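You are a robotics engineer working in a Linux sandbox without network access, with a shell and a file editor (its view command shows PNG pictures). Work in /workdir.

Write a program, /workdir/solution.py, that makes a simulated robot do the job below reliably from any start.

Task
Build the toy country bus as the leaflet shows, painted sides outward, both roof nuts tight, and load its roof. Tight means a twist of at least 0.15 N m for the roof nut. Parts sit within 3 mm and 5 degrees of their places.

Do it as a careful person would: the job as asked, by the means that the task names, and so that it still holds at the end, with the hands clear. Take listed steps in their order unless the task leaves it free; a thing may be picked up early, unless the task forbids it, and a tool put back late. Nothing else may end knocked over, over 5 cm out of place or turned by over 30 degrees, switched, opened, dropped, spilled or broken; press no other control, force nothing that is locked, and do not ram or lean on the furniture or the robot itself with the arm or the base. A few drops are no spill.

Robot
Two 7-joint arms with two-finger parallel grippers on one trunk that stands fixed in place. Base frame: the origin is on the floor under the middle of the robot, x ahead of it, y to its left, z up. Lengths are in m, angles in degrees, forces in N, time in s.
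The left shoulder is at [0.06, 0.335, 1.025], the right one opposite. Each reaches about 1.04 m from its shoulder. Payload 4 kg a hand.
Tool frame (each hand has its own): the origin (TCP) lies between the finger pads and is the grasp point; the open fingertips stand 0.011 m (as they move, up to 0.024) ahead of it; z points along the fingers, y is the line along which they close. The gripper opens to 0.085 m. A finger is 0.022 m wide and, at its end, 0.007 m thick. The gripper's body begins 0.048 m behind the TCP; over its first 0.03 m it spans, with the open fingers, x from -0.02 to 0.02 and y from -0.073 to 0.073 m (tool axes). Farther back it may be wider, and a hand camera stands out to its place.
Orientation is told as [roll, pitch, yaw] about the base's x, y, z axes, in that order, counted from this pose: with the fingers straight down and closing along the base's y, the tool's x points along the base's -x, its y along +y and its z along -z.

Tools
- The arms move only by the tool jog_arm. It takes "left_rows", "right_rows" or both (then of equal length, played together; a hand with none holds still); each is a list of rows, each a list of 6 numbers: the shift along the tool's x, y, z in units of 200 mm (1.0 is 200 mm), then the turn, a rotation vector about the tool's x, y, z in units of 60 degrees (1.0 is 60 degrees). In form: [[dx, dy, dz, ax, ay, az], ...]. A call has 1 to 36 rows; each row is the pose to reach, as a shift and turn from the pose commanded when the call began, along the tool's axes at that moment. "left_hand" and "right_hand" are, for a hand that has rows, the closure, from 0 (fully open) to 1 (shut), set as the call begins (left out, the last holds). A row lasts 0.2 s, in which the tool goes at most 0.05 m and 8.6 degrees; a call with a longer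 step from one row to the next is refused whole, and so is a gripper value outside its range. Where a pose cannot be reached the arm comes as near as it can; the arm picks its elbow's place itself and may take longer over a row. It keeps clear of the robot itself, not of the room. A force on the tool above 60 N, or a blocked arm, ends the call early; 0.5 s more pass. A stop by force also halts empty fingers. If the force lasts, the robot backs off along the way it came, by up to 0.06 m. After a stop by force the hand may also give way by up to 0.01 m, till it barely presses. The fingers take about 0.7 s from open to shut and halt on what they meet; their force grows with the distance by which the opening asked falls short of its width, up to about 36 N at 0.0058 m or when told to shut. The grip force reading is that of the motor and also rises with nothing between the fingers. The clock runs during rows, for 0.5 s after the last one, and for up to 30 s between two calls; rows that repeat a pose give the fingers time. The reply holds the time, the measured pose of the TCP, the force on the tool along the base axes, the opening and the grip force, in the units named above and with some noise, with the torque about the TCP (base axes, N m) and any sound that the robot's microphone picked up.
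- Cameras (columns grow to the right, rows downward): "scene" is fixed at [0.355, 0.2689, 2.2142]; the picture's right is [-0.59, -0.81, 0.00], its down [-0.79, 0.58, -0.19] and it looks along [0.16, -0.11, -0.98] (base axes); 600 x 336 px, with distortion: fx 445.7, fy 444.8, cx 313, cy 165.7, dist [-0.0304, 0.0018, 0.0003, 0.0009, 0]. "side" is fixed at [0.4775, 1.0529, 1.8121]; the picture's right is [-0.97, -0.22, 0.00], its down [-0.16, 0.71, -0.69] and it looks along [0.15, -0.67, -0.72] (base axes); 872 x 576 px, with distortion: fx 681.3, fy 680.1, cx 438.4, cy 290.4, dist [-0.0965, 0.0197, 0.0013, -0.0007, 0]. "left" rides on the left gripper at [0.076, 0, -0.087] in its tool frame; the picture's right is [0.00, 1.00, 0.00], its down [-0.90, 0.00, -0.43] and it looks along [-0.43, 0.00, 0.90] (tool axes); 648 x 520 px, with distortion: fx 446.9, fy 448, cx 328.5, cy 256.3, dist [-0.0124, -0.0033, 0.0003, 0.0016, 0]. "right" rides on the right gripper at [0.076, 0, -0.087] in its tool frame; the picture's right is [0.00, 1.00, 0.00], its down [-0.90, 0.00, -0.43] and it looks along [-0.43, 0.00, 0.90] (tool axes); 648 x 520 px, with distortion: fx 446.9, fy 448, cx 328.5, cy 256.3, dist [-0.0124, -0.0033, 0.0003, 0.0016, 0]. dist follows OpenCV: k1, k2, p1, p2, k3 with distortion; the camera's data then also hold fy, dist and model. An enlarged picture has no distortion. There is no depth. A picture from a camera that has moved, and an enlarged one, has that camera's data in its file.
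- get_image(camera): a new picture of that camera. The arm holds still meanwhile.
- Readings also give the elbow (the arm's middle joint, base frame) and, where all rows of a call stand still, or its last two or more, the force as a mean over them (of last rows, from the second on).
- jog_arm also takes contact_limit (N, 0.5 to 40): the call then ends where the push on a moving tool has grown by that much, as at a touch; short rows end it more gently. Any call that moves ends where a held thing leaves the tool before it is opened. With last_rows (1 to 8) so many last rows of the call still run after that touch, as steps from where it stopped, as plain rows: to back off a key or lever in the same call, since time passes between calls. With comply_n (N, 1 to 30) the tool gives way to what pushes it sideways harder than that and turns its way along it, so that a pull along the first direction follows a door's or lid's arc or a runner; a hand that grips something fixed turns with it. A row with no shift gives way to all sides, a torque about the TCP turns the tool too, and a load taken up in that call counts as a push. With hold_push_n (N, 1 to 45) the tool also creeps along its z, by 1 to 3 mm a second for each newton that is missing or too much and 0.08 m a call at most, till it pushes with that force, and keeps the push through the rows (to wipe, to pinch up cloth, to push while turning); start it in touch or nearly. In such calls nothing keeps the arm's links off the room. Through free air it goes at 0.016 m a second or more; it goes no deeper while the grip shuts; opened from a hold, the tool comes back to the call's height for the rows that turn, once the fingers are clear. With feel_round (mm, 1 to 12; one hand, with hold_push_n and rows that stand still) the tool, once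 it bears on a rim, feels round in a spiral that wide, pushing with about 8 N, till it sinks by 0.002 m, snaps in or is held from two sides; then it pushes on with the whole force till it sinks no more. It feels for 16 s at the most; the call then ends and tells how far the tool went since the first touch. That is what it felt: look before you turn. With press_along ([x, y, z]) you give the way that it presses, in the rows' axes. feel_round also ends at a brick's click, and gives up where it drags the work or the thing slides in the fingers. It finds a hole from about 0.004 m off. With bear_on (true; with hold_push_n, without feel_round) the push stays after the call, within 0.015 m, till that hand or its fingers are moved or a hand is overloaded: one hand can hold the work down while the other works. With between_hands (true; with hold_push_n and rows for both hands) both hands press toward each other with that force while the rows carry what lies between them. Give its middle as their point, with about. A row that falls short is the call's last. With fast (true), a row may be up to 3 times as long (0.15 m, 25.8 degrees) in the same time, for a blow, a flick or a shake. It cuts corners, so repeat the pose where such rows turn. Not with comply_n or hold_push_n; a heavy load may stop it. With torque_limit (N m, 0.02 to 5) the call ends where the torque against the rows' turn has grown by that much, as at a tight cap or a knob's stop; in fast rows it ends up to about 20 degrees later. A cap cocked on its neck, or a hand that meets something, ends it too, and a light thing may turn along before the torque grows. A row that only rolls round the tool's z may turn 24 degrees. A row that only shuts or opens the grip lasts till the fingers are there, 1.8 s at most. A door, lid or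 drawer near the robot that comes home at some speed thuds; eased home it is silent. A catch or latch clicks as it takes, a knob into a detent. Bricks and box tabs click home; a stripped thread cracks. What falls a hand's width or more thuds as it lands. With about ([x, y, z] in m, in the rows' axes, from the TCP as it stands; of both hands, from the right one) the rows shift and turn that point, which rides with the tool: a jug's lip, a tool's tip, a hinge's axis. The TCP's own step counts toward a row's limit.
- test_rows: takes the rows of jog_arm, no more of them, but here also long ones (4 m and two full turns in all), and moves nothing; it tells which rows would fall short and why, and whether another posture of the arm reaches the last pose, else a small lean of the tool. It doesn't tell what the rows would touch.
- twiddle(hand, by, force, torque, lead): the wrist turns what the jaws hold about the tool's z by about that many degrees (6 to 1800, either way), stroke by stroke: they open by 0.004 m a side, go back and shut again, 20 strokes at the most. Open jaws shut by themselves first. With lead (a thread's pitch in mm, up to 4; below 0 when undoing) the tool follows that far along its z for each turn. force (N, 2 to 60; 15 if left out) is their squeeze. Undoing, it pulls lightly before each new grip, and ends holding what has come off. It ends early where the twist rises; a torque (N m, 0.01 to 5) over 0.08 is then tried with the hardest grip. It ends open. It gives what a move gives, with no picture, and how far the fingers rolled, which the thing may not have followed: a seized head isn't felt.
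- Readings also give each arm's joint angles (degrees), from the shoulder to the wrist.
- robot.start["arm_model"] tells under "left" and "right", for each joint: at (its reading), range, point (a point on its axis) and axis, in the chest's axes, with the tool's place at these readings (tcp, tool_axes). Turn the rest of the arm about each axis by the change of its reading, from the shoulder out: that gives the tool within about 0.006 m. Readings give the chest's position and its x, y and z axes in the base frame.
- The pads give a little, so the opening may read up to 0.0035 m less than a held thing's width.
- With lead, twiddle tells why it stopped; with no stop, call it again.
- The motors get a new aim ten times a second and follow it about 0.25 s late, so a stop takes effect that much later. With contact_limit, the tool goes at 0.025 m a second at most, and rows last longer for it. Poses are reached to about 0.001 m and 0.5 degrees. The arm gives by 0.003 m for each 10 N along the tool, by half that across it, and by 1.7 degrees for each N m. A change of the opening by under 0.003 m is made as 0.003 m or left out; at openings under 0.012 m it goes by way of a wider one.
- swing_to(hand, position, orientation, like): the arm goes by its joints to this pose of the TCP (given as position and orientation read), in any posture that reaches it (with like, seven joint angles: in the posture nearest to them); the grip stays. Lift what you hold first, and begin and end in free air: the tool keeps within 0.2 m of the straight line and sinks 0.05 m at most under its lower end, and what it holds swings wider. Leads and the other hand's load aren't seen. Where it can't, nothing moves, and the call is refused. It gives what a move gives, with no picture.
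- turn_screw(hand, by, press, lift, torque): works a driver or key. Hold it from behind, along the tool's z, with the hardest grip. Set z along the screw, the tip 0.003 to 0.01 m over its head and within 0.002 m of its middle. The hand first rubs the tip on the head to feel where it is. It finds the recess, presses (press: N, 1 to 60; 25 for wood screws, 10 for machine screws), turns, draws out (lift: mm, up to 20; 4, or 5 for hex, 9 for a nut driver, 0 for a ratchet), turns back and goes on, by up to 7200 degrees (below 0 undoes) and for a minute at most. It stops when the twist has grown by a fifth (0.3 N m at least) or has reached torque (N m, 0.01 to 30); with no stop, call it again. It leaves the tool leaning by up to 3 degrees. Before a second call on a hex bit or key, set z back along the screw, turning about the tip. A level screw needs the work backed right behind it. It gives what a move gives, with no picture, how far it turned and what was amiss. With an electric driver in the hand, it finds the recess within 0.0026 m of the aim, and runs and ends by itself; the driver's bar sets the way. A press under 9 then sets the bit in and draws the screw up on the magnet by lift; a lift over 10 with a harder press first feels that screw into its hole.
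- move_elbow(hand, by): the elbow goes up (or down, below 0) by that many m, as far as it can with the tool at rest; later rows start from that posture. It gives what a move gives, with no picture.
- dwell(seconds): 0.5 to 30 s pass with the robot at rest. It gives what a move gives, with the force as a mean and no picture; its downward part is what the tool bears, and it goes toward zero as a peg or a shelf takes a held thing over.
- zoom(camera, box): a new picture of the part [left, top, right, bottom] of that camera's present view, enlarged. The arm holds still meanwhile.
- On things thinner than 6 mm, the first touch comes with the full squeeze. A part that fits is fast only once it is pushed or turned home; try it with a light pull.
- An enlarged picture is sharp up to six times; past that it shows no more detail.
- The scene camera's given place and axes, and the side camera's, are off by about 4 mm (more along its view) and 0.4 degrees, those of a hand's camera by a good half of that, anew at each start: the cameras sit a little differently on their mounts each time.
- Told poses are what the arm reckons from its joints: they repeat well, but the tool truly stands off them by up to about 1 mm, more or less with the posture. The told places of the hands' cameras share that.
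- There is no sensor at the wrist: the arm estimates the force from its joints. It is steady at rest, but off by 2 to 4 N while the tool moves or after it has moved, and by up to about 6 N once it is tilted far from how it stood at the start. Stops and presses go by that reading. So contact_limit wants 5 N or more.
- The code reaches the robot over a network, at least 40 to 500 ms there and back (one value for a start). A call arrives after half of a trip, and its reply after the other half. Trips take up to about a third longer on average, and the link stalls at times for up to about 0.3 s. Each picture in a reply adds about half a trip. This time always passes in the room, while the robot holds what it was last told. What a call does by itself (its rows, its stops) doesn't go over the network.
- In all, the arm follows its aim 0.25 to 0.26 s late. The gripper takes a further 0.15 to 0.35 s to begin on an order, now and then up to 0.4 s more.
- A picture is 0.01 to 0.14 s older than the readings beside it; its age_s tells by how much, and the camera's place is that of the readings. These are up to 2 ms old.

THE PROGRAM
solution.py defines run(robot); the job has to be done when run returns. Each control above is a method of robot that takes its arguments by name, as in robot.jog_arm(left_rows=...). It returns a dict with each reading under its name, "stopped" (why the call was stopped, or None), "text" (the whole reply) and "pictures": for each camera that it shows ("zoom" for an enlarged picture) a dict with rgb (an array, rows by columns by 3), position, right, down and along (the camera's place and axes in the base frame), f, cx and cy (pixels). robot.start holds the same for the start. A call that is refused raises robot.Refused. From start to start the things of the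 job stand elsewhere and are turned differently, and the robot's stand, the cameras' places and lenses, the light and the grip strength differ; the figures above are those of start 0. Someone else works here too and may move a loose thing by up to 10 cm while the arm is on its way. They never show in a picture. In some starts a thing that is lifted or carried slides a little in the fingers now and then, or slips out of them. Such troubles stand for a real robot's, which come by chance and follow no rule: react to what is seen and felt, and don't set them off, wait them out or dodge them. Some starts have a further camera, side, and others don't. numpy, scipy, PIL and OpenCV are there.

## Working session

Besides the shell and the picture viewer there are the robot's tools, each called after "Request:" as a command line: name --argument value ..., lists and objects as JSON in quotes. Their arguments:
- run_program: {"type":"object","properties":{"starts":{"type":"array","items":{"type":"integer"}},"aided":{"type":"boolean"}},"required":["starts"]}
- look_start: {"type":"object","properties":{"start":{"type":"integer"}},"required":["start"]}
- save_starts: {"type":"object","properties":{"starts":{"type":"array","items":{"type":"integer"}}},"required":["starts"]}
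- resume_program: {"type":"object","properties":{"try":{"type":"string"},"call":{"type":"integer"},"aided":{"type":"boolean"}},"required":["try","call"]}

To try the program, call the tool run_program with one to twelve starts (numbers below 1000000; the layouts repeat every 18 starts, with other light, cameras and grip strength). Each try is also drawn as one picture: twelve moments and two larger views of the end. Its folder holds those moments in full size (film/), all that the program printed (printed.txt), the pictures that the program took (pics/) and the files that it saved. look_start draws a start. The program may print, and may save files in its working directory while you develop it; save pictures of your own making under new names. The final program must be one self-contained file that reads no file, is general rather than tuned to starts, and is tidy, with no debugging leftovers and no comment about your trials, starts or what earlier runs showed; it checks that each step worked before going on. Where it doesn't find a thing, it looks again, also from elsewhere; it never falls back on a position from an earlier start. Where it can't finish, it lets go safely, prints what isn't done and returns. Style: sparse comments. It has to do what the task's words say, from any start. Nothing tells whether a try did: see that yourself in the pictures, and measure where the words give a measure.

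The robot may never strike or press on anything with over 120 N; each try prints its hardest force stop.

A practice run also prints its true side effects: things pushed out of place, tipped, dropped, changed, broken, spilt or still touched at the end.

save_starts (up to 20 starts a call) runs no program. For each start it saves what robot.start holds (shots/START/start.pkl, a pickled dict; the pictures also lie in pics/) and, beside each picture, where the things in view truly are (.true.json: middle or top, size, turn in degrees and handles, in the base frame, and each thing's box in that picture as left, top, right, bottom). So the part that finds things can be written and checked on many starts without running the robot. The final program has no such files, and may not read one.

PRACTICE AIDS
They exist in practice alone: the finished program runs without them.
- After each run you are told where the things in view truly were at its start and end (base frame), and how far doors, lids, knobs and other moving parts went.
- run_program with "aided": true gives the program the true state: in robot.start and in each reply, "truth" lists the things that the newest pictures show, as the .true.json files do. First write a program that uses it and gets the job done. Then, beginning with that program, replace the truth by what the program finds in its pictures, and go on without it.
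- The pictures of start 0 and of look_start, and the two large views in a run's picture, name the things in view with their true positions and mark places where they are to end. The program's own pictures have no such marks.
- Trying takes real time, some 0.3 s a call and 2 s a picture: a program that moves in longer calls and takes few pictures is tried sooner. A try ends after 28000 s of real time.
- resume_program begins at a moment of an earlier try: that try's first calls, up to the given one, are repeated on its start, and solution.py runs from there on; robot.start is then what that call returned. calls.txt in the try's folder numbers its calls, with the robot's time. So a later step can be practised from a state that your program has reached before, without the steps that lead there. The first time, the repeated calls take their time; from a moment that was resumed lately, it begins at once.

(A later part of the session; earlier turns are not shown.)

```bash
cd /workdir; cat src/p6_plan.py src/p7_bench.py
```

```text
# ---------------------------------------------------------------- room for the hand, and ways to grasp

MARGINS = np.array([1, 2, 3, 5, 8, 12]) * MM
Plan = collections.namedtuple('Plan', 'merit arm start goal grasp width opening')


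class Relief:
    """The height of all that stands on the table, in 1 mm cells, widened by each of the margins."""

    def __init__(self, placed, table):
        self.corner = table[:2, 3] - (0.45, 0.65)
        height = np.full((900, 1300), table[2, 3], np.float32)
        for shape, T in placed:
            for solid in shape.body:
                cells = self.cells(apply(T, solid.points))
                (i, j), (k, m) = cells.min(0), cells.max(0) + 1
                places = np.stack(np.mgrid[i:k, j:m], -1) * MM + self.corner
                normals = solid.planes[:, :3] @ T[:3, :3].T
                rate = np.where(np.abs(normals[:, 2]) < 1e-6, 1e-6, normals[:, 2])
                levels = (normals @ T[:3, 3] - solid.planes[:, 3] - places @ normals[:, :2].T) / rate
                top, bottom = levels[..., rate > 0].min(-1), levels[..., rate < 0].max(-1)
                height[i:k, j:m] = np.maximum(height[i:k, j:m], np.where(top >= bottom, top, 0))
        self.maps = []
        for margin, step in zip(MARGINS, np.diff(MARGINS, prepend=0)):
            size = 2 * round(step / MM) + 1
            height = cv2.dilate(height, cv2.getStructuringElement(cv2.MORPH_ELLIPSE, (size, size)))
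            self.maps.append(height + np.float32(0.5 * MM + 0.4 * margin))

    def cells(self, points):
        return np.clip(np.rint((points[..., :2] - self.corner) / MM).astype(np.int32), 0, (899, 1299))

    def distances(self):
        bare = self.maps[0] < self.maps[0].min() + MM
        return cv2.distanceTransform(bare.astype(np.uint8), cv2.DIST_L2, 5) * MM

    def clearance(self, points):
        """The level distance from a cloud of points to the nearest thing."""
        cells = self.cells(points)
        return self.distances[cells[..., 0], cells[..., 1]].min(-1)

    def lift(self, points, grade=-1):
        """How far a cloud of points must rise to keep that margin; below zero it may sink."""
        cells = self.cells(points)
        return (self.maps[grade][cells[..., 0], cells[..., 1]] - points[..., 2]).max(-1)


@functools.lru_cache(None)
def hand_cloud(millimetres):
    """Points on the fingers, and on the rest of the hand, in the tool frame."""
    solids = gripper(millimetres).body
    return (np.vstack([solid.sample(4 * MM) for solid in solids[:4]]),
            np.vstack([solid.sample((9 if solid.radius < 0.1 else 20) * MM) for solid in solids[4:]]))


def hand_lift(relief, opening, axes, places, grade):
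    """How far the hand, turned so and put at each of the places, must rise to keep a margin."""
    fingers, rest = hand_cloud(round(min(opening, WIDE) / MM))
    return np.maximum(relief.lift(places[:, None] + fingers @ axes.T, grade),
                      relief.lift(places[:, None] + rest @ axes.T, min(grade + 2, len(MARGINS) - 1)))


@functools.lru_cache(None)
def faces(shape):
    """Pairs of opposite faces that the pads can take: axis, middle, width, and a 1 mm map of them.

    The map reads 1 where both pads bear, and far below zero where something stands in their way."""
    spans = {(axis, *np.round([solid.points[:, axis].min(), solid.points[:, axis].max()], 4))
             for solid in shape.body if solid.radius > min(15 * MM, 0.9 * shape.radius) for axis in range(3)}
    spans |= {(axis, -high, high) for axis, low, high in spans if (axis, -high, -low) in spans}
    found = []
    for axis, low, high in sorted(spans):
        if 5.5 * MM < high - low < 76 * MM:
            plane = np.delete(np.arange(3), axis)
            corner, end = shape.points.min(0)[plane] - 1.5 * MM, shape.points.max(0)[plane] + 2 * MM
            grid = np.stack(np.meshgrid(*map(np.arange, corner, end, (MM, MM)), indexing='ij'), -1)
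            inside = [shape.holds(np.insert(grid, axis, level, -1))
                      for level in (low + 0.6 * MM, high - 0.6 * MM, low - 0.8 * MM, high + 0.8 * MM)]
            bearing = (inside[0] & inside[1]) - 1000.0 * (inside[2] | inside[3])
            if (bearing > 0).sum() > 50:
                found.append((axis, (low + high) / 2, high - low, corner, bearing))
    return found


def holds(shape, up, leans, is_round):
    """Ways to hold a shape whose up is given: width, tool axes, TCP places and their merits, in its frame."""
    for axis, middle, width, corner, bearing in faces(shape):
        closing = np.eye(3)[axis]
        if abs(closing @ up) > 0.2 or (is_round and axis == 0 and abs(up[2]) > 0.9):
            continue
        plane = np.delete(np.arange(3), axis)
        rise = unit(up - closing * (closing @ up))
        side = np.cross(closing, rise)
        patch = np.insert(corner + np.argwhere(bearing > 0) * MM, axis, middle, 1)
        top, tip = (patch @ rise).max(), fingertip(width)
        centre = np.clip(shape.middle @ side, (patch @ side).min(), (patch @ side).max())
        u, v = np.meshgrid(centre + np.arange(-25, 26, 2.5) * MM, top + np.arange(-10 * MM, tip, MM), indexing='ij')
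        places = closing * middle + u.reshape(-1, 1) * side + v.reshape(-1, 1) * rise
        s, t = np.mgrid[-10:11:2, 1:37:2].reshape(2, -1) * MM
        for lean in np.radians(leans):
            ahead = side * np.sin(lean) - rise * np.cos(lean)
            across = np.cross(closing, ahead)
            pad = places[:, None] + s[:, None] * across + (tip - t)[:, None] * ahead
            cells = np.clip(np.rint((pad[..., plane] - corner) / MM).astype(int), 0, np.array(bearing.shape) - 1)
            touch = bearing[cells[..., 0], cells[..., 1]]
            area = 4 * np.where(touch > 0, t < 30 * MM, touch).sum(1)
            good = (area > 45) & ((touch > 0) @ t > 3.3 * MM * (touch > 0).sum(1))
            if good.any():
                share = np.maximum(touch[good], 0) / np.maximum(touch[good], 0).sum(1, keepdims=True)
                arm = np.einsum('ij,ijk->ik', share, pad[good]) - shape.middle
                merit = (4 * np.sqrt(np.minimum(area[good], 300) / 300) - 0.08 * np.abs(arm @ side) / MM
                         - 0.01 * np.abs(arm @ rise) / MM - 0.1 * np.maximum(share @ t / MM - 16, 0) - 1.5 * lean ** 2)
                if is_round:
                    merit -= 0.3 * np.maximum(np.abs((places[good] - shape.middle) @ across) / MM - 4, 0)
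                for sign in (1, -1):
                    yield width, np.c_[sign * across, sign * closing, ahead], places[good], merit


def room(relief, T, axes, places, openings):
    """For each TCP place on a part at T, the number of margins that the hand keeps there."""
    places = apply(T, places)
    _, first, column = np.unique(relief.cells(places) @ (1300, 1), return_index=True, return_inverse=True)
    kept = np.zeros(len(places), int)
    for grade, opening in enumerate(openings):
        floor = places[first, 2] + hand_lift(relief, opening, T[:3, :3] @ axes, places[first], grade)
        kept += (kept == grade) & (places[:, 2] >= floor[column])
        if kept.max() <= grade:
            break
    return kept


def best_plan(arms, shape, starts, goals, before, after, leans=range(-50, 51, 5)):
    """The best way to take a part from one of its start poses to one of the goals, or None.

    Starts and goals are (pose, cost) pairs. before and after are the reliefs at the two ends."""
    worth = np.array([-np.inf, -3.0, -1.2, -0.5, 0.0])
    best = None
    for width, axes, places, merit in holds(shape, starts[0][0][2, :3], leans, len(starts) > 2):
        if best and merit.max() < best.merit:
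            continue
        openings = [width + 2 * margin + 2 * MM for margin in MARGINS[:4] if width + 2 * margin <= WIDE]
        ends = [(starts, before, openings), (goals, after, [width + 4.5 * MM] * 4)]
        sample, rooms = frame(places[merit.argmax()], axes), {}
        for arm in arms:
            total, picks = merit, []
            for end, (poses, relief, widths) in enumerate(ends):
                values = np.full((len(poses), len(places)), -np.inf)
                for k, (T, cost) in enumerate(poses):
                    tool = T @ sample
                    slack = arm.ease(tool) if tool[2, 2] < -0.6 and abs(tool[2, 1]) < 0.2 else -1
                    if slack > -15 * MM:
                        if (end, k) not in rooms:
                            rooms[end, k] = room(relief, T, axes, places, widths)
                        values[k] = worth[rooms[end, k]] - cost + min(slack - 25 * MM, 0) / (25 * MM)
                total, picks = total + values.max(0), picks + [values.argmax(0)]
                if total.max() < (best.merit if best else -20):
                    break
            else:
                for n in np.argsort(-total)[:12]:
                    grasp, start, goal = frame(places[n], axes), starts[picks[0][n]][0], goals[picks[1][n]][0]
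                    if total[n] > (best.merit if best else -20) and min(arm.ease(start @ grasp), arm.ease(goal @ grasp)) > 0:
                        best = Plan(total[n], arm, start, goal, grasp, width, min(WIDE, openings[rooms[0, picks[0][n]][n] - 1]))
    return best


# ---------------------------------------------------------------- the table and what is known to be on it

TABLE = frame((0.87, 0.08, 0.74))
SEARCH_ORDER = ['chassis', 'roof', 'leaflet', 'tailboard', 'windscreen', 'bonnet', *(f'{paint} seat' for paint in SEAT_X),
                'board', 'board', 'crest', 'ladder', 'grille', 'sack', 'oranges', 'suitcase', 'nut', 'nut', 'wheel', 'churn']
SURE, FOUND = 0.68, 1.45


class Thing:
    def __init__(self, kind):
        self.kind, self.shape = kind, SHAPES[kind]
        self.pose, self.base = None, None


class Bench:
    """Keeps track of the things and moves the arms among them."""

    def __init__(self, robot):
        self.robot = robot
        self.arms = [Arm(robot, hand) for hand in HANDS]
        self.table = TABLE
        self.things = [Thing(kind) for kind in SEARCH_ORDER]
        self.chassis, self.roof = self.things[:2]
        self.active, self.assemblies = None, {}

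    def family(self, thing):
        """The thing and all that is fitted on it."""
        return [thing] + [rider for part in self.things if part.base is thing for rider in self.family(part)]

    def put(self, thing, T):
        shift = T @ inv(thing.pose)
        for member in self.family(thing):
            member.pose = shift @ member.pose

    def placed(self, without=()):
        return [(t.shape, t.pose) for t in self.things if t.pose is not None and t not in without]

    def relief(self, without=()):
        return Relief(self.placed([*without, *(arm.held for arm in self.arms)]), self.table)

    def assembly(self, members):
        """One shape for things that are fitted together, in the frame of the first."""
        key = tuple(members)
        if len(key) == 1:
            return key[0].shape
        if key not in self.assemblies:
            back = inv(key[0].pose)
            self.assemblies[key] = Shape([solid.moved(back @ t.pose) for t in key for solid in t.shape.solids], 3.0)
        return self.assemblies[key]

    # ------------------------------------------------------------ moving

    def headroom(self, arm, relief, T, opening=None, grade=-1):
        """How far the hand, with what it holds, must rise from the pose to stand clear."""
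        lift = max(hand_lift(relief, width, T[:3, :3], T[None, :3, 3], grade % len(MARGINS))[0]
                   for width in {arm.width, opening or arm.width})
        return max(lift, relief.lift(apply(T @ arm.grip, arm.held.shape.cloud), grade)) if arm.held else lift

    def move(self, arm, goal, opening=None, **options):
        """A straight move in free air."""
        stopped = arm.glide(goal, opening, **options)
        if stopped and stopped != 'out of reach':
            raise Trouble(f'the {arm.hand} arm was stopped: {stopped}')
        if arm.held and arm.width < arm.span - 5 * MM:
            raise Trouble(f'the {arm.held.kind} left the hand')
        arm.settle()

    def travel(self, arm, goal, opening=None):
        """Up, across and down to the goal, which the hand must be able to reach from above."""
        if self.active not in (None, arm):
            self.park(self.active)
        self.active = arm
        relief, start = self.relief(), arm.tool
        way = [arm.within(T) for T in [start] + arm.line(arm.aim, goal, 12 * MM)]
        height = max(T[2, 3] + self.headroom(arm, relief, T, opening) for T in way)
        if height > start[2, 3] + MM:
            self.move(arm, raised(arm.aim @ arm.bias, height - start[2, 3]))
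        self.move(arm, raised(goal, max(0, height - goal[2, 3])), opening)
        if height > goal[2, 3] + 0.2 * MM:
            self.move(arm, goal, step=30 * MM)

    def park(self, arm):
        self.active = None
        self.travel(arm, tool_pose((0.42, 0.55 * arm.side, 1.03), 180, (0, -15)))
        self.active = None

    # ------------------------------------------------------------ looking

    def view_from(self, eye, target, arms=None):
        """A view by whichever open hand gets there most easily."""
        poses = {arm: arm.viewpoint(eye, target) for arm in arms or self.arms}
        arm = max(poses, key=lambda a: min(a.slack(poses[a]), 30 * MM) + 5 * MM * (a is self.active))
        goal = arm.within(poses[arm])
        self.travel(arm, raised(goal, max(0, self.headroom(arm, self.relief(), goal, WIDE))), WIDE)
        return arm, arm.picture()

    def overview(self, shift=0.0):
        """Views of the whole table from above and from its near side."""
        x, level = self.table[0, 3] - 0.16 + shift, self.table[2, 3]
        views = []
        for arm, rows in zip(self.arms, ((0.1, 0.3, 0.5), (0.0, -0.17, -0.34))):
            stations = [((0.43, rows[0] + 0.1 * arm.side, level + 0.36), (x + 0.07, rows[0], level))]
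            stations += [((x, y + shift, level + 0.41), (x, y + shift, level)) for y in rows]
            pictures = [self.view_from(eye, target, [arm])[1] for eye, target in stations]
            arm.calibrate(pictures)
            views += [arm.view(picture) for picture in pictures]
        return views

    def sights(self, views, without=()):
        sights = [Colours(view, self.table) for view in views]
        for sight, (shape, T) in itertools.product(sights, self.placed(without)):
            sight.open &= ~silhouette(sight.view, shape, T, 1)
        return sights

    def survey(self):
        """Finds the table and everything on it."""
        views = []
        for shift in (0.0, -0.05):
            views += self.overview(shift)
            self.table, _ = fit(SHAPES['table'], TABLE, views, np.r_[10 * MM, 10 * MM, 0.1 * MM, np.radians([0.01, 0.01, 1])])
            self.park(self.active)
            sights = self.sights(views + [View(self.robot.get_image(camera='scene')['pictures']['scene'])])
            for thing in (t for t in self.things if t.pose is None):
                leaflet = thing.kind == 'leaflet'
                yaws = range(-135, -44, 5) if leaflet else [0] if thing.kind in ROUND else range(0, 360, 10)
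                found = search(sights if leaflet else sights[:-1], thing.shape, np.eye(4), self.table, self.placed(), yaws)
                if found and found[0][0] > FOUND:
                    thing.pose = found[0][1]
                    for sight in sights:
                        sight.open &= ~silhouette(sight.view, thing.shape, thing.pose, 1)
            if all(thing.pose is not None for thing in self.things):
                break
        for thing in (t for t in self.things if t.pose is not None):
            self.orient(thing, views)

    def orient(self, thing, views):
        """Tells a part's front from its back by its mark; one without a mark is turned like the bus."""
        if thing.shape.mark:
            score = mark_score(self.sights(views, [thing]), thing.shape, thing.pose)
            if abs(score) < 0.7:
                middle = apply(thing.pose, thing.shape.middle)
                across = thing.pose[:3, int(thing.kind == 'board')]
                looks = [self.view_from(middle + 0.24 * UP + side * 0.13 * across, middle) for side in (1, -1)]
                score += 2 * mark_score(self.sights([arm.view(picture) for arm, picture in looks], [thing]), thing.shape, thing.pose)
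        elif thing.kind in ALIKE_BOTH_WAYS and self.chassis.pose is not None:
            score = thing.pose[:3, 0] @ self.chassis.pose[:3, 0]
        else:
            return
        if score < 0:
            thing.pose = thing.pose @ turn('z', 180)

    def refit(self, shape, T, view, near, far, without, axes=None):
        """A fit with the usual doubt, or with a wide one where that is clearly better."""
        others = self.placed(without)
        close, wide = (fit(shape, T, [view], sigma, others, axes) for sigma in (near, far))
        if wide[1] > close[1] + 0.06:
            return fit(shape, wide[0], [view], near, others, axes)
        return close

    def confirm(self, thing, view):
        """Corrects the pose of a thing, and of what is fitted on it. False if it isn't there."""
        members = [thing] + [t for t in self.things if t.base is thing and t is not self.roof]
        near, far = (np.r_[mm * MM, mm * MM, 0.8 * MM, np.radians([0.15, 0.15, degrees])] for mm, degrees in ((1.5, 1), (8, 6)))
        T, quality = self.refit(self.assembly(members), thing.pose, view, near, far, members)
        if quality > SURE:
            self.put(thing, T)
        return quality > SURE

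    def confirm_held(self, arm, view):
        """Corrects where the held part sits in the fingers. False if it isn't seen there."""
        thing = arm.held
        sag = 2.0 if thing is self.roof else 0.3
        near, far = (np.r_[mm * MM, 0.3 * MM, mm * MM, np.radians([sag, degrees, 0.3])] for mm, degrees in ((1, 0.7), (6, 8)))
        T, quality = self.refit(thing.shape, view.tool @ arm.grip, view, near, far, [thing], view.tool[:3, :3])
        if quality > SURE:
            arm.grip = inv(view.tool) @ T
        thing.pose = view.tool @ arm.grip
        return quality > SURE

    def refind(self, thing):
        """Searches for a thing that isn't where it was: near that place first, then on the whole table."""
        members = self.family(thing)
        shape, views = self.assembly(members), []
        x, y, _ = apply(thing.pose, thing.shape.middle)
        level = self.table[2, 3]
        for everywhere in (False, True):
            if everywhere:
                views += self.overview()
            else:
                for dx, dy in ((-0.04, -0.09), (-0.04, 0.09), (-0.16, 0)):
                    arm, picture = self.view_from((min(x, 0.8) + dx, y + dy, level + 0.38), (x, y + dy / 2, level))
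                    views.append(arm.view(picture))
            sights = self.sights(views, members)
            found = search(sights, shape, np.eye(4), self.table, self.placed(members),
                           [0] if thing.kind in ROUND else range(0, 360, 10))
            if found and found[0][0] > FOUND:
                self.put(thing, found[0][1])
                return self.orient(thing, views)
        raise Trouble(f'the {thing.kind} was not found')
```

```bash
cd /workdir; cat src/p8_job.py dev/hook.py dev/e8.py dev/e10.py
```

```text
# ---------------------------------------------------------------- building the bus

PEG, STUD = 9 * MM, 16 * MM
TOUCH = 8
BERTH = (-0.255, -0.11, 0)
HANDLES = {'bonnet': 0.5, 'windscreen': 1.0, 'orange seat': 0.0, 'purple seat': 0.2}
DROPS = {'board': 6.5 * MM}


def variants(thing, T, half=False):
    """The poses that come to the same as T."""
    return [T @ turn('z', angle) for angle in (range(0, 180 if half else 360, 30) if thing.kind in ROUND else [0])]


def misfit(shape, T, goal):
    """How far the shape's foot stands above its place at the most, and how far beside it."""
    foot = 0.8 * shape.points[shape.points[:, 2] < shape.points[:, 2].min() + MM]
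    off = apply(T, foot) - apply(goal, foot)
    return off[:, 2].max(), np.linalg.norm(off[:, :2], axis=1).max()


class Builder(Bench):
    def plan(self, thing, goals, start=None, **limits):
        """The best way to carry a thing, from its own place or another, to one of the goals."""
        after = self.relief([thing])
        before = self.relief() if start is None else Relief(self.placed([thing]) + [(thing.shape, start)], self.table)
        starts = [(T, 0.0) for T in variants(thing, thing.pose if start is None else start, half=True)]
        return best_plan(self.arms, thing.shape, starts, goals, before, after, **limits)

    def take(self, thing, plan):
        """Looks at the thing from close by and grasps it."""
        arm, twirl = plan.arm, inv(thing.pose) @ plan.start
        look = plan.start @ plan.grasp @ frame((0, 0, -35 * MM))
        self.travel(arm, arm.within(raised(look, max(0, self.headroom(arm, self.relief(), look, plan.opening)))), plan.opening)
        if not self.confirm(thing.base or thing, arm.look()):
            self.refind(self.chassis if thing.base else thing)
            raise Trouble(f'the {thing.kind} was not where it had been')
        if misfit(thing.shape, thing.pose @ twirl, plan.start)[1] > 6 * MM:
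            raise Trouble(f'the {thing.kind} has moved')
        thing.pose = thing.pose @ twirl
        goal = thing.pose @ plan.grasp
        self.travel(arm, raised(goal, max(8 * MM, self.headroom(arm, self.relief(), goal, grade=4))))
        if arm.glide(goal, step=10 * MM, contact_limit=TOUCH) and arm.tool[2, 3] > goal[2, 3] + 3 * MM:
            raise Trouble(f'something is in the way of the {thing.kind}')
        slip = untwist(inv(arm.tool) @ goal) * (1, 0, 1, 0, 1, 0)
        if not -5 * MM < arm.jaws(0) - plan.width < 2 * MM:
            arm.jaws(plan.opening)
            raise Trouble(f'the fingers missed the {thing.kind}')
        arm.held, arm.grip, arm.span = thing, twist(slip) @ inv(plan.grasp), plan.width

    def let_go(self, arm):
        arm.held.pose, arm.held = arm.tool @ arm.grip, None
        arm.jaws(min(WIDE, arm.span + 5 * MM))

    def set_down(self, arm, goal):
        """Stands the held part on the table."""
        thing = arm.held
        self.travel(arm, raised(goal @ inv(arm.grip), 15 * MM))
        self.confirm_held(arm, arm.look())
        self.move(arm, raised(goal @ inv(arm.grip), 6 * MM))
        arm.glide(raised(goal @ inv(arm.grip), -6 * MM), step=3 * MM, contact_limit=TOUCH)
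        self.let_go(arm)
        thing.pose = upright(*thing.pose[:2, 3], goal[2, 3], yaw_of(thing.pose))

    def spots(self, thing, banned=()):
        """Free places on the table, the handiest first, each as upright poses with their costs."""
        relief = Relief(self.placed([thing]) + list(banned), self.table)
        grid = table_grid(self.table, 12 * MM)[:28].reshape(-1, 3)
        bearing = yaw_of(self.chassis.pose)
        turns = range(0, 360, 30) if thing.kind in ROUND else (0, -45, 45, -90, 90, 135, -135, 180)
        poses = [turn('z', bearing + angle) for angle in turns]
        gaps = []
        for T in poses:
            points = grid[:, None] + apply(T, thing.shape.cloud[::4])
            gaps.append(relief.clearance(points) * on_table(self.table, points, 15 * MM).all(1))
        far = np.min([np.linalg.norm((grid - arm.shoulder)[:, :2], axis=1) for arm in self.arms], axis=0)
        score = (np.minimum(gaps[0], 45 * MM) - 0.5 * np.maximum(far - 0.63, 0)
                 - 0.04 * np.linalg.norm(grid - thing.pose[:3, 3], axis=1)) - (gaps[0] < 15 * MM)
        while score.max() > -0.2:
            k = score.argmax()
            yield [(frame(grid[k]) @ T, 0 if thing.kind in ROUND else abs(angle) / 90)
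                   for T, angle, room_left in zip(poses, turns, gaps) if room_left[k] >= 15 * MM]
            score[np.linalg.norm(grid - grid[k], axis=1) < 50 * MM] = -1

    def restand(self, thing, banned=(), suits=lambda T: True):
        """Carries a loose thing to a free place that suits."""
        for goals in itertools.islice(self.spots(thing, banned), 10):
            plan = self.plan(thing, goals)
            if plan and suits(plan.goal):
                self.take(thing, plan)
                return self.set_down(plan.arm, plan.goal)
        raise Trouble(f'no way was found to move the {thing.kind}')

    def line_up(self, arm, base, place, height, offset=np.zeros(3)):
        """Brings the held part to that height over its place, going by the pictures."""
        thing = arm.held
        for _ in range(4):
            view = arm.look()
            if not self.confirm_held(arm, view):
                raise Trouble(f'the {thing.kind} is not seen in the fingers')
            if not self.confirm(base, view) and thing is not self.roof:
                raise Trouble('the bus is not seen under the hand')
            goal = frame(offset) @ base.pose @ place
            above, beside = misfit(thing.shape, thing.pose, goal)
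            if above < height + 4 * MM and beside < 0.7 * MM:
                return
            if above > height + 4 * MM:
                self.move(arm, raised(goal, (thing.pose - goal)[2, 3]) @ inv(arm.grip))
            if arm.glide(raised(goal, height) @ inv(arm.grip), step=10 * MM, contact_limit=TOUCH):
                self.move(arm, raised(arm.tool, 6 * MM))
            elif above < height + 4 * MM and beside < 2 * MM:
                return
            arm.settle()

    def insert(self, arm, base, place, drop):
        """Lowers the held part onto its pegs until it is home, or the drop above that."""
        thing = arm.held
        length = STUD if thing is self.roof else PEG
        goal = base.pose @ place @ inv(arm.grip)
        self.travel(arm, arm.within(raised(goal, max(length + 4 * MM, self.headroom(arm, self.relief(), goal, grade=2)))))
        ahead, aside = np.cross(goal[:3, 1], UP), goal[:3, 1]
        for offset in (0 * ahead, 0 * ahead, ahead, -ahead, aside, -aside):
            self.line_up(arm, base, place, length + 3 * MM, 1.5 * MM * offset)
            goal = frame(1.5 * MM * offset) @ base.pose @ place
            for push in (TOUCH, 20, 40):
                arm.glide(raised(goal, drop - 3 * MM - push * 0.3 * MM) @ inv(arm.grip), step=3 * MM, contact_limit=push)
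                view = arm.look()
                self.confirm_held(arm, view), self.confirm(base, view)
                above, _ = misfit(thing.shape, thing.pose, base.pose @ place)
                if above < max(drop + MM, 2.2 * MM):
                    return
                if above > length - 2.5 * MM:
                    break
            self.move(arm, raised(arm.tool, length + 3 * MM - (thing.pose - goal)[2, 3]))
        raise Trouble(f'the {thing.kind} did not go onto its pegs')

    def press(self, arm, thing, tool):
        """Pushes a part home with the shut fingers, at the place where they held it."""
        self.move(arm, raised(arm.tool, 12 * MM))
        arm.jaws(0)
        top = apply(thing.pose, thing.shape.points)[:, 2].max()
        low = apply(tool, hand_cloud(0)[0])[:, 2].min()
        arm.glide(raised(tool, top - low - 8 * MM), step=4 * MM, contact_limit=20)

    def check(self, arm, thing, base, place):
        """Draws the hand back and sees whether the part sits in its place."""
        self.move(arm, raised(arm.tool, 30 * MM))
        thing.pose = base.pose @ place
        view = arm.look()
        self.confirm(base, view)
        T, quality = self.refit(thing.shape, base.pose @ place, view, spread(0.8, 0.6), spread(4, 4), [thing])
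        above, beside = misfit(thing.shape, T, base.pose @ place)
        if quality < SURE or max(above, beside) > 2.5 * MM:
            thing.pose = T
            raise Trouble(f'the {thing.kind} does not sit in its place')
        thing.pose, thing.base = base.pose @ place, base

    def goals(self, thing, T):
        return [(raised(U, DROPS.get(thing.kind, 0)), 0) for U in variants(thing, T)]

    def install(self, thing, base, place):
        """Takes a loose part to its place, by way of the table if no grasp serves both ends."""
        limits = dict(leans=[0]) if thing.kind == 'nut' else {}
        plan = self.plan(thing, self.goals(thing, base.pose @ place), **limits)
        if not plan:
            self.restand(thing, suits=lambda T: self.plan(thing, self.goals(thing, base.pose @ place), T, **limits))
            plan = self.plan(thing, self.goals(thing, base.pose @ place), **limits)
            if not plan:
                raise Trouble(f'no grasp takes the {thing.kind} to its place')
        arm, drop = plan.arm, (plan.goal - base.pose @ place)[2, 3]
        place = inv(base.pose) @ raised(plan.goal, -drop)
        if thing is self.roof:
            self.travel(arm, arm.within(raised(plan.goal @ plan.grasp, 20 * MM)), WIDE)
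            self.confirm(base, arm.look())
        self.take(thing, plan)
        if thing.kind == 'nut':
            self.screw_on(arm, base, place)
        else:
            self.insert(arm, base, place, drop)
            tool = arm.tool
            self.let_go(arm)
            if drop > MM:
                thing.pose = base.pose @ place
                self.press(arm, thing, tool)
        self.check(arm, thing, base, place)

    def drag(self, goal):
        """Slides the bus to the goal by a part that is fitted on it."""
        bus, shift = self.family(self.chassis), goal @ inv(self.chassis.pose)
        before, after = self.relief(), self.relief(bus)
        plans = {t: best_plan(self.arms, t.shape, [(t.pose, HANDLES[t.kind])], [(shift @ t.pose, 0)], before, after)
                 for t in bus if t.kind in HANDLES}
        handle = max((t for t in plans if plans[t]), key=lambda t: plans[t].merit, default=None)
        if not handle:
            raise Trouble('no grasp was found to move the bus')
        arm, relative = plans[handle].arm, inv(self.chassis.pose) @ handle.pose
        self.take(handle, plans[handle])
        arm.held, tool = None, goal @ relative @ inv(arm.grip)
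        arm.glide(raised(tool, arm.tool[2, 3] - tool[2, 3]), step=12 * MM)
        T = arm.tool @ arm.grip @ inv(relative)
        self.put(self.chassis, upright(*T[:2, 3], goal[2, 3], yaw_of(T)))
        arm.jaws(plans[handle].opening)
        self.move(arm, raised(arm.tool, 45 * MM))
        if not self.confirm(self.chassis, arm.look()):
            self.refind(self.chassis)

    def swept(self, goal):
        """The chassis's poses on its way to the goal."""
        T = self.chassis.pose
        return [upright(*(T + share * (goal - T))[:3, 3], yaw_of(T) + share * wrap(yaw_of(goal) - yaw_of(T)))
                for share in np.linspace(0, 1, 9)]

    def nudge(self):
        """Draws the bus as near to the shoulders as the loose things allow."""
        relief, T = self.relief(self.family(self.chassis)), self.chassis.pose
        outline = self.chassis.shape.cloud[::3]
        needed = min(38 * MM, relief.clearance(apply(T, outline)))

        def effort(U):
            places = apply(U, np.array([(-158, 0, 0), (SEAT_X['green'], 0, 0), (SEAT_X['teal'], 0, 0)]) * MM)
            reach = np.min([np.linalg.norm((places - arm.shoulder)[:, :2], axis=1) for arm in self.arms], axis=0)
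            return np.maximum(reach - 0.68, 0).sum() + 0.1 * gap(T, U)[0] + abs(wrap(yaw_of(U) + 90)) * 0.5 * MM

        poses = [frame((-dx * MM, dy * MM, 0)) @ T @ turn('z', angle)
                 for dx in range(0, 130, 8) for dy in range(-20, 110, 10) for angle in range(-12, 13, 3)]
        for goal in sorted(poses, key=effort):
            if effort(goal) > effort(T) - 25 * MM:
                return
            if (relief.clearance(apply(goal, outline)) >= needed
                    and min(relief.clearance(apply(U, outline)) for U in self.swept(goal)) > 8 * MM):
                return self.drag(goal)

    def berth_pose(self):
        """Where both hands reach the bus from straight above."""
        return upright(*apply(self.table, BERTH)[:2], self.chassis.pose[2, 3], yaw_of(self.table) - 90)

    def clear_lane(self, kinds):
        """Stands aside the things of these kinds that lie between the bus and its berth."""
        lane = [(self.chassis.shape, T) for T in self.swept(self.berth_pose())]
        relief = Relief(lane, self.table)
        loose = [t for t in self.things if t.kind in kinds and t.pose is not None and not t.base]
        for thing in sorted(loose, key=lambda t: t.pose[0, 3]):
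            if relief.clearance(apply(thing.pose, thing.shape.cloud)) < 12 * MM:
                self.persist(self.restand, thing, lane)

    def berth(self):
        self.clear_lane([kind for kind, _, _ in STEPS])
        self.drag(self.berth_pose())

    def recover(self):
        """After a failed step: stands down what is still held, or finds what was lost."""
        for arm in (a for a in self.arms if a.held):
            if arm.jaws(0) > arm.span - 5 * MM:
                self.set_down(arm, next(self.spots(arm.held))[0][0])
            else:
                lost, arm.held = arm.held, None
                lost.pose = arm.tool @ arm.grip
                self.refind(lost)

    def persist(self, step, *arguments):
        for attempt in range(5):
            try:
                return step(*arguments)
            except Trouble as trouble:
                print(f'Trying again: {trouble}.')
                self.recover()
        raise Trouble(f'a step failed again and again')

    def build(self):
        self.survey()
        for kind, base, (x, y, z, yaw) in STEPS:
            self.step(kind, self.chassis if base == 'chassis' else self.roof, upright(x * MM, y * MM, z * MM, yaw))

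    def step(self, kind, base, place):
        loose = [t for t in self.things if t.kind == kind and not t.base and t.pose is not None]
        if not loose:
            raise Trouble(f'the {kind} was not found')
        thing = loose[0]
        self.persist(self.install, thing, base, place)
        if kind == 'windscreen':
            self.clear_lane(['board'])
        if kind in ('bonnet', 'windscreen'):
            self.persist(self.nudge)
        if kind == 'teal seat':
            self.persist(self.berth)

    def screw_on(self, arm, base, place):
        raise SystemExit


# ---- development hooks
import pickle, time, os, traceback
LOG=None
def log(*a):
    LOG.write(' '.join(str(x) for x in a)+'\n'); LOG.flush()
class Counted:
    def __init__(s,r,n=0): s.r=r; s.n=n; s.start=r.start; s.t=0; s.last=r.start
    def __getattr__(s,k):
        f=getattr(s.r,k)
        if not callable(f) or isinstance(f,type): return f
        def g(**kw):
            s.n+=1; rep=f(**kw); s.t=rep.get('t',s.t); s.last=rep
            if rep.get('stopped') or k not in('jog_arm','get_image') or 'sound' in rep['text'] or 'reach' in rep['text']:
                log(f'   #{s.n} {k} |',' / '.join(l for l in rep['text'].split('\n') if not l.startswith(('left_','right_','chest','t:','left joints allow','right joints allow')))[:260].replace('the force on the tool changed by as much as was asked; the commanded pose now lies on the row\'s line, as far along as the tool got','TOUCH'),[np.round(rep[h+'_ft_force'],1).tolist() for h in HANDS if h+'_rows' in kw or kw.get('hand')==h])
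            return rep
        return g
def f3(v): return '('+' '.join('%.1f'%x for x in v)+')'
def delta(A,B):
    return f3((B-A)[:3,3]/MM)+f3(np.degrees(Rotation.from_matrix(B[:3,:3]@A[:3,:3].T).as_rotvec()))
def overlay(view, items, others=()):
    im=view.rgb[:,:,::-1].copy()
    for shape,T in items:
        p,a,w=shape.outline(apply(inv(T),view.eye)); P=apply(T,p); P=P[view.sees(P,others)]
        for u,v in view.project(P): cv2.circle(im,(int(u*16),int(v*16)),14,(255,0,255),-1,cv2.LINE_AA,4)
    return im
def spy(cls,name,before=None,after=None):
    f=getattr(cls,name)
    def g(s,*a,**k):
        if before: before(s,*a,**k)
        r=f(s,*a,**k)
        if after: after(s,r,*a,**k)
        return r
    setattr(cls,name,g)
def _refit(s,r,shape,T,view,near,far,without,axes=None):
    n=s.robot.n; kind=without[0].kind; m=frame(shape.middle)
    log(f'   #{n} fit {kind}{" held" if axes is not None else ""} q{r[1]:.2f}',delta(T@m,r[0]@m))
    os.makedirs('fits',exist_ok=True); cv2.imwrite(f'fits/{n:04d}_{kind.replace(" ","")}.jpg',overlay(view,[(shape,r[0])],s.placed(without)))
spy(Bench,'refit',after=_refit)
def _take(s,thing,p):
    a=p.arm; st=p.start@p.grasp; g=p.goal@p.grasp
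    log(f' #{s.robot.n} t{s.robot.t:.0f} take {thing.kind} m{p.merit:.1f} {a.hand} w{p.width/MM:.0f} o{p.opening/MM:.0f} at {f3(p.grasp[:3,3]/MM)} yaw {a.attitude(st)[0]:.0f}>{a.attitude(g)[0]:.0f} lean {f3(a.attitude(st)[1])} ease {a.ease(st)/MM:.0f} {a.ease(g)/MM:.0f} from {f3(p.start[:2,3]/MM)} to {f3(p.goal[:2,3]/MM)}')
spy(Builder,'take',_take,lambda s,r,t,p:log(f'   #{s.robot.n} gripped {p.arm.width/MM:.1f}',delta(inv(p.grasp),p.arm.grip)))
_misfit=misfit
def misfit(*a):
    r=_misfit(*a); import sys; log('     misfit',sys._getframe(1).f_code.co_name,f3(np.array(r)/MM)); return r
spy(Bench,'refind',lambda s,t:log(f' #{s.robot.n} REFIND {t.kind}'),lambda s,r,t:log('  refound',f3(t.pose[:3,3]/MM),f3(t.pose[2,:3]),round(yaw_of(t.pose))))
_search=search
def search(sights,shape,*a):
    r=_search(sights,shape,*a); log('  search',next((k for k,v in SHAPES.items() if v is shape),'?'),' '.join(f'{m:.2f}{f3(T[:2,3]/MM)}{yaw_of(T):.0f}' for m,T in r[:3])); return r
_ms=mark_score
def mark_score(sights,shape,T):
    r=_ms(sights,shape,T); log('  mark',shape.mark,round(r,2)); return r
_print=print
def print(*a):
    log("PRINT",*a)
    if not str(a[0]).startswith("Trying"): _print(*a)
def dump(s,tag):
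    idx={id(t):k for k,t in enumerate(s.things)}
    pickle.dump(dict(n=s.robot.n,table=s.table,things=[(t.pose,idx.get(id(t.base))) for t in s.things],active=s.arms.index(s.active) if s.active else None,
        arms=[(a.aim,a.mount,a.bias,a.readings,idx.get(id(a.held)),a.grip,a.span) for a in s.arms]),open(f'state_{s.robot.n}.pkl','wb'))
    log(f'== #{s.robot.n} t{s.robot.t:.0f} cpu{time.process_time():.0f} {tag}')
def load(s,f):
    d=pickle.load(open(f,'rb')); s.robot.n=d['n']; s.table=d['table']; s.active=None if d['active'] is None else s.arms[d['active']]
    for t,(p,b) in zip(s.things,d['things']): t.pose=p; t.base=None if b is None else s.things[b]
    for a,(aim,mo,bi,re,h,gr,sp) in zip(s.arms,d['arms']): a.aim,a.mount,a.bias,a.readings,a.grip,a.span=aim,mo,bi,re,gr,sp; a.held=None if h is None else s.things[h]
spy(Builder,'step',lambda s,k,*a:dump(s,k))
def begin(robot,state=None):
    global LOG
    LOG=open('log.txt','w')
    if state:
        st=pickle.load(open('/workdir/shots/0/start.pkl','rb'))
        for k in ('arm_model','chest position'): robot.start.setdefault(k,st[k])
    b=Builder(Counted(robot))
    if state: load(b,state)
    return b
def run(robot):
    b=begin(robot)
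    try: b.build()
    except (Trouble,SystemExit) as e: print('END',repr(e))
    except Exception: log(traceback.format_exc()); print('CRASH')
def txt(rep,h='right'): log('      t',rep['t'],' / '.join(l.replace(h+'_','') for l in rep['text'].split('\n') if l.startswith((h+'_pos',h+'_ori',h+'_mom',h+'_gripper_w')) or not l.startswith(('chest','left','right','t:')))[:900], '|',rep['stopped'])
def run(robot):
    b=begin(robot,'/workdir/runs/014_start4/state_362.pkl'); arm=b.arms[1]; thing=arm.held; base=b.roof; arm.held=None
    place=upright(ROOF_HOLES[0]*MM,0,ROOF_TOP*MM,0)
    def see():
        v=arm.look(); b.confirm(base,v)
        T,q=b.refit(thing.shape,raised(base.pose@place,2*MM),v,np.r_[.3*MM,.3*MM,3*MM,np.radians([.1,.1,10])],spread(.3,.1),[thing]); misfit(thing.shape,T,base.pose@place)
        log('bus yaw',yaw_of(base.pose))
    def roll(deg,step,lead=0,**k):
        n=int(np.ceil(abs(deg)/step)); rows=[[0,0,lead*deg*(i+1)/n/360/200,0,0,deg*(i+1)/n/60] for i in range(n)]
        rep=b.robot.jog_arm(right_rows=rows,**k); txt(rep); arm.note(rep); arm.aim=arm.pose; return rep
    def jaw(c): rep=b.robot.jog_arm(right_rows=[[0]*6],right_hand=c); arm.note(rep); txt(rep)
    log('roll',arm.roll)
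    jaw(0.6); roll(-165,24); 
    for k in range(4):
        jaw(0.75); roll(170,24,1.0,torque_limit=0.15); jaw(0.6); roll(-170,24)
    see()
    for k in range(5):
        rep=b.robot.twiddle(hand=arm.hand,by=1800,force=15,torque=0.25,lead=1.0); txt(rep); arm.note(rep); arm.aim=arm.pose; see()
        if rep['stopped'] or 'twist' in rep['text'] or 'torque' in rep['text']: break
    log('roll',arm.roll)
    rep=b.robot.twiddle(hand=arm.hand,by=90,force=15,torque=0.25,lead=1.0); txt(rep); arm.note(rep); arm.aim=arm.pose; see()
    jaw(1)
    for k in range(6):
        roll(2,2); txt(b.robot.dwell(seconds=0.5))
    jaw(0.6); see()
```

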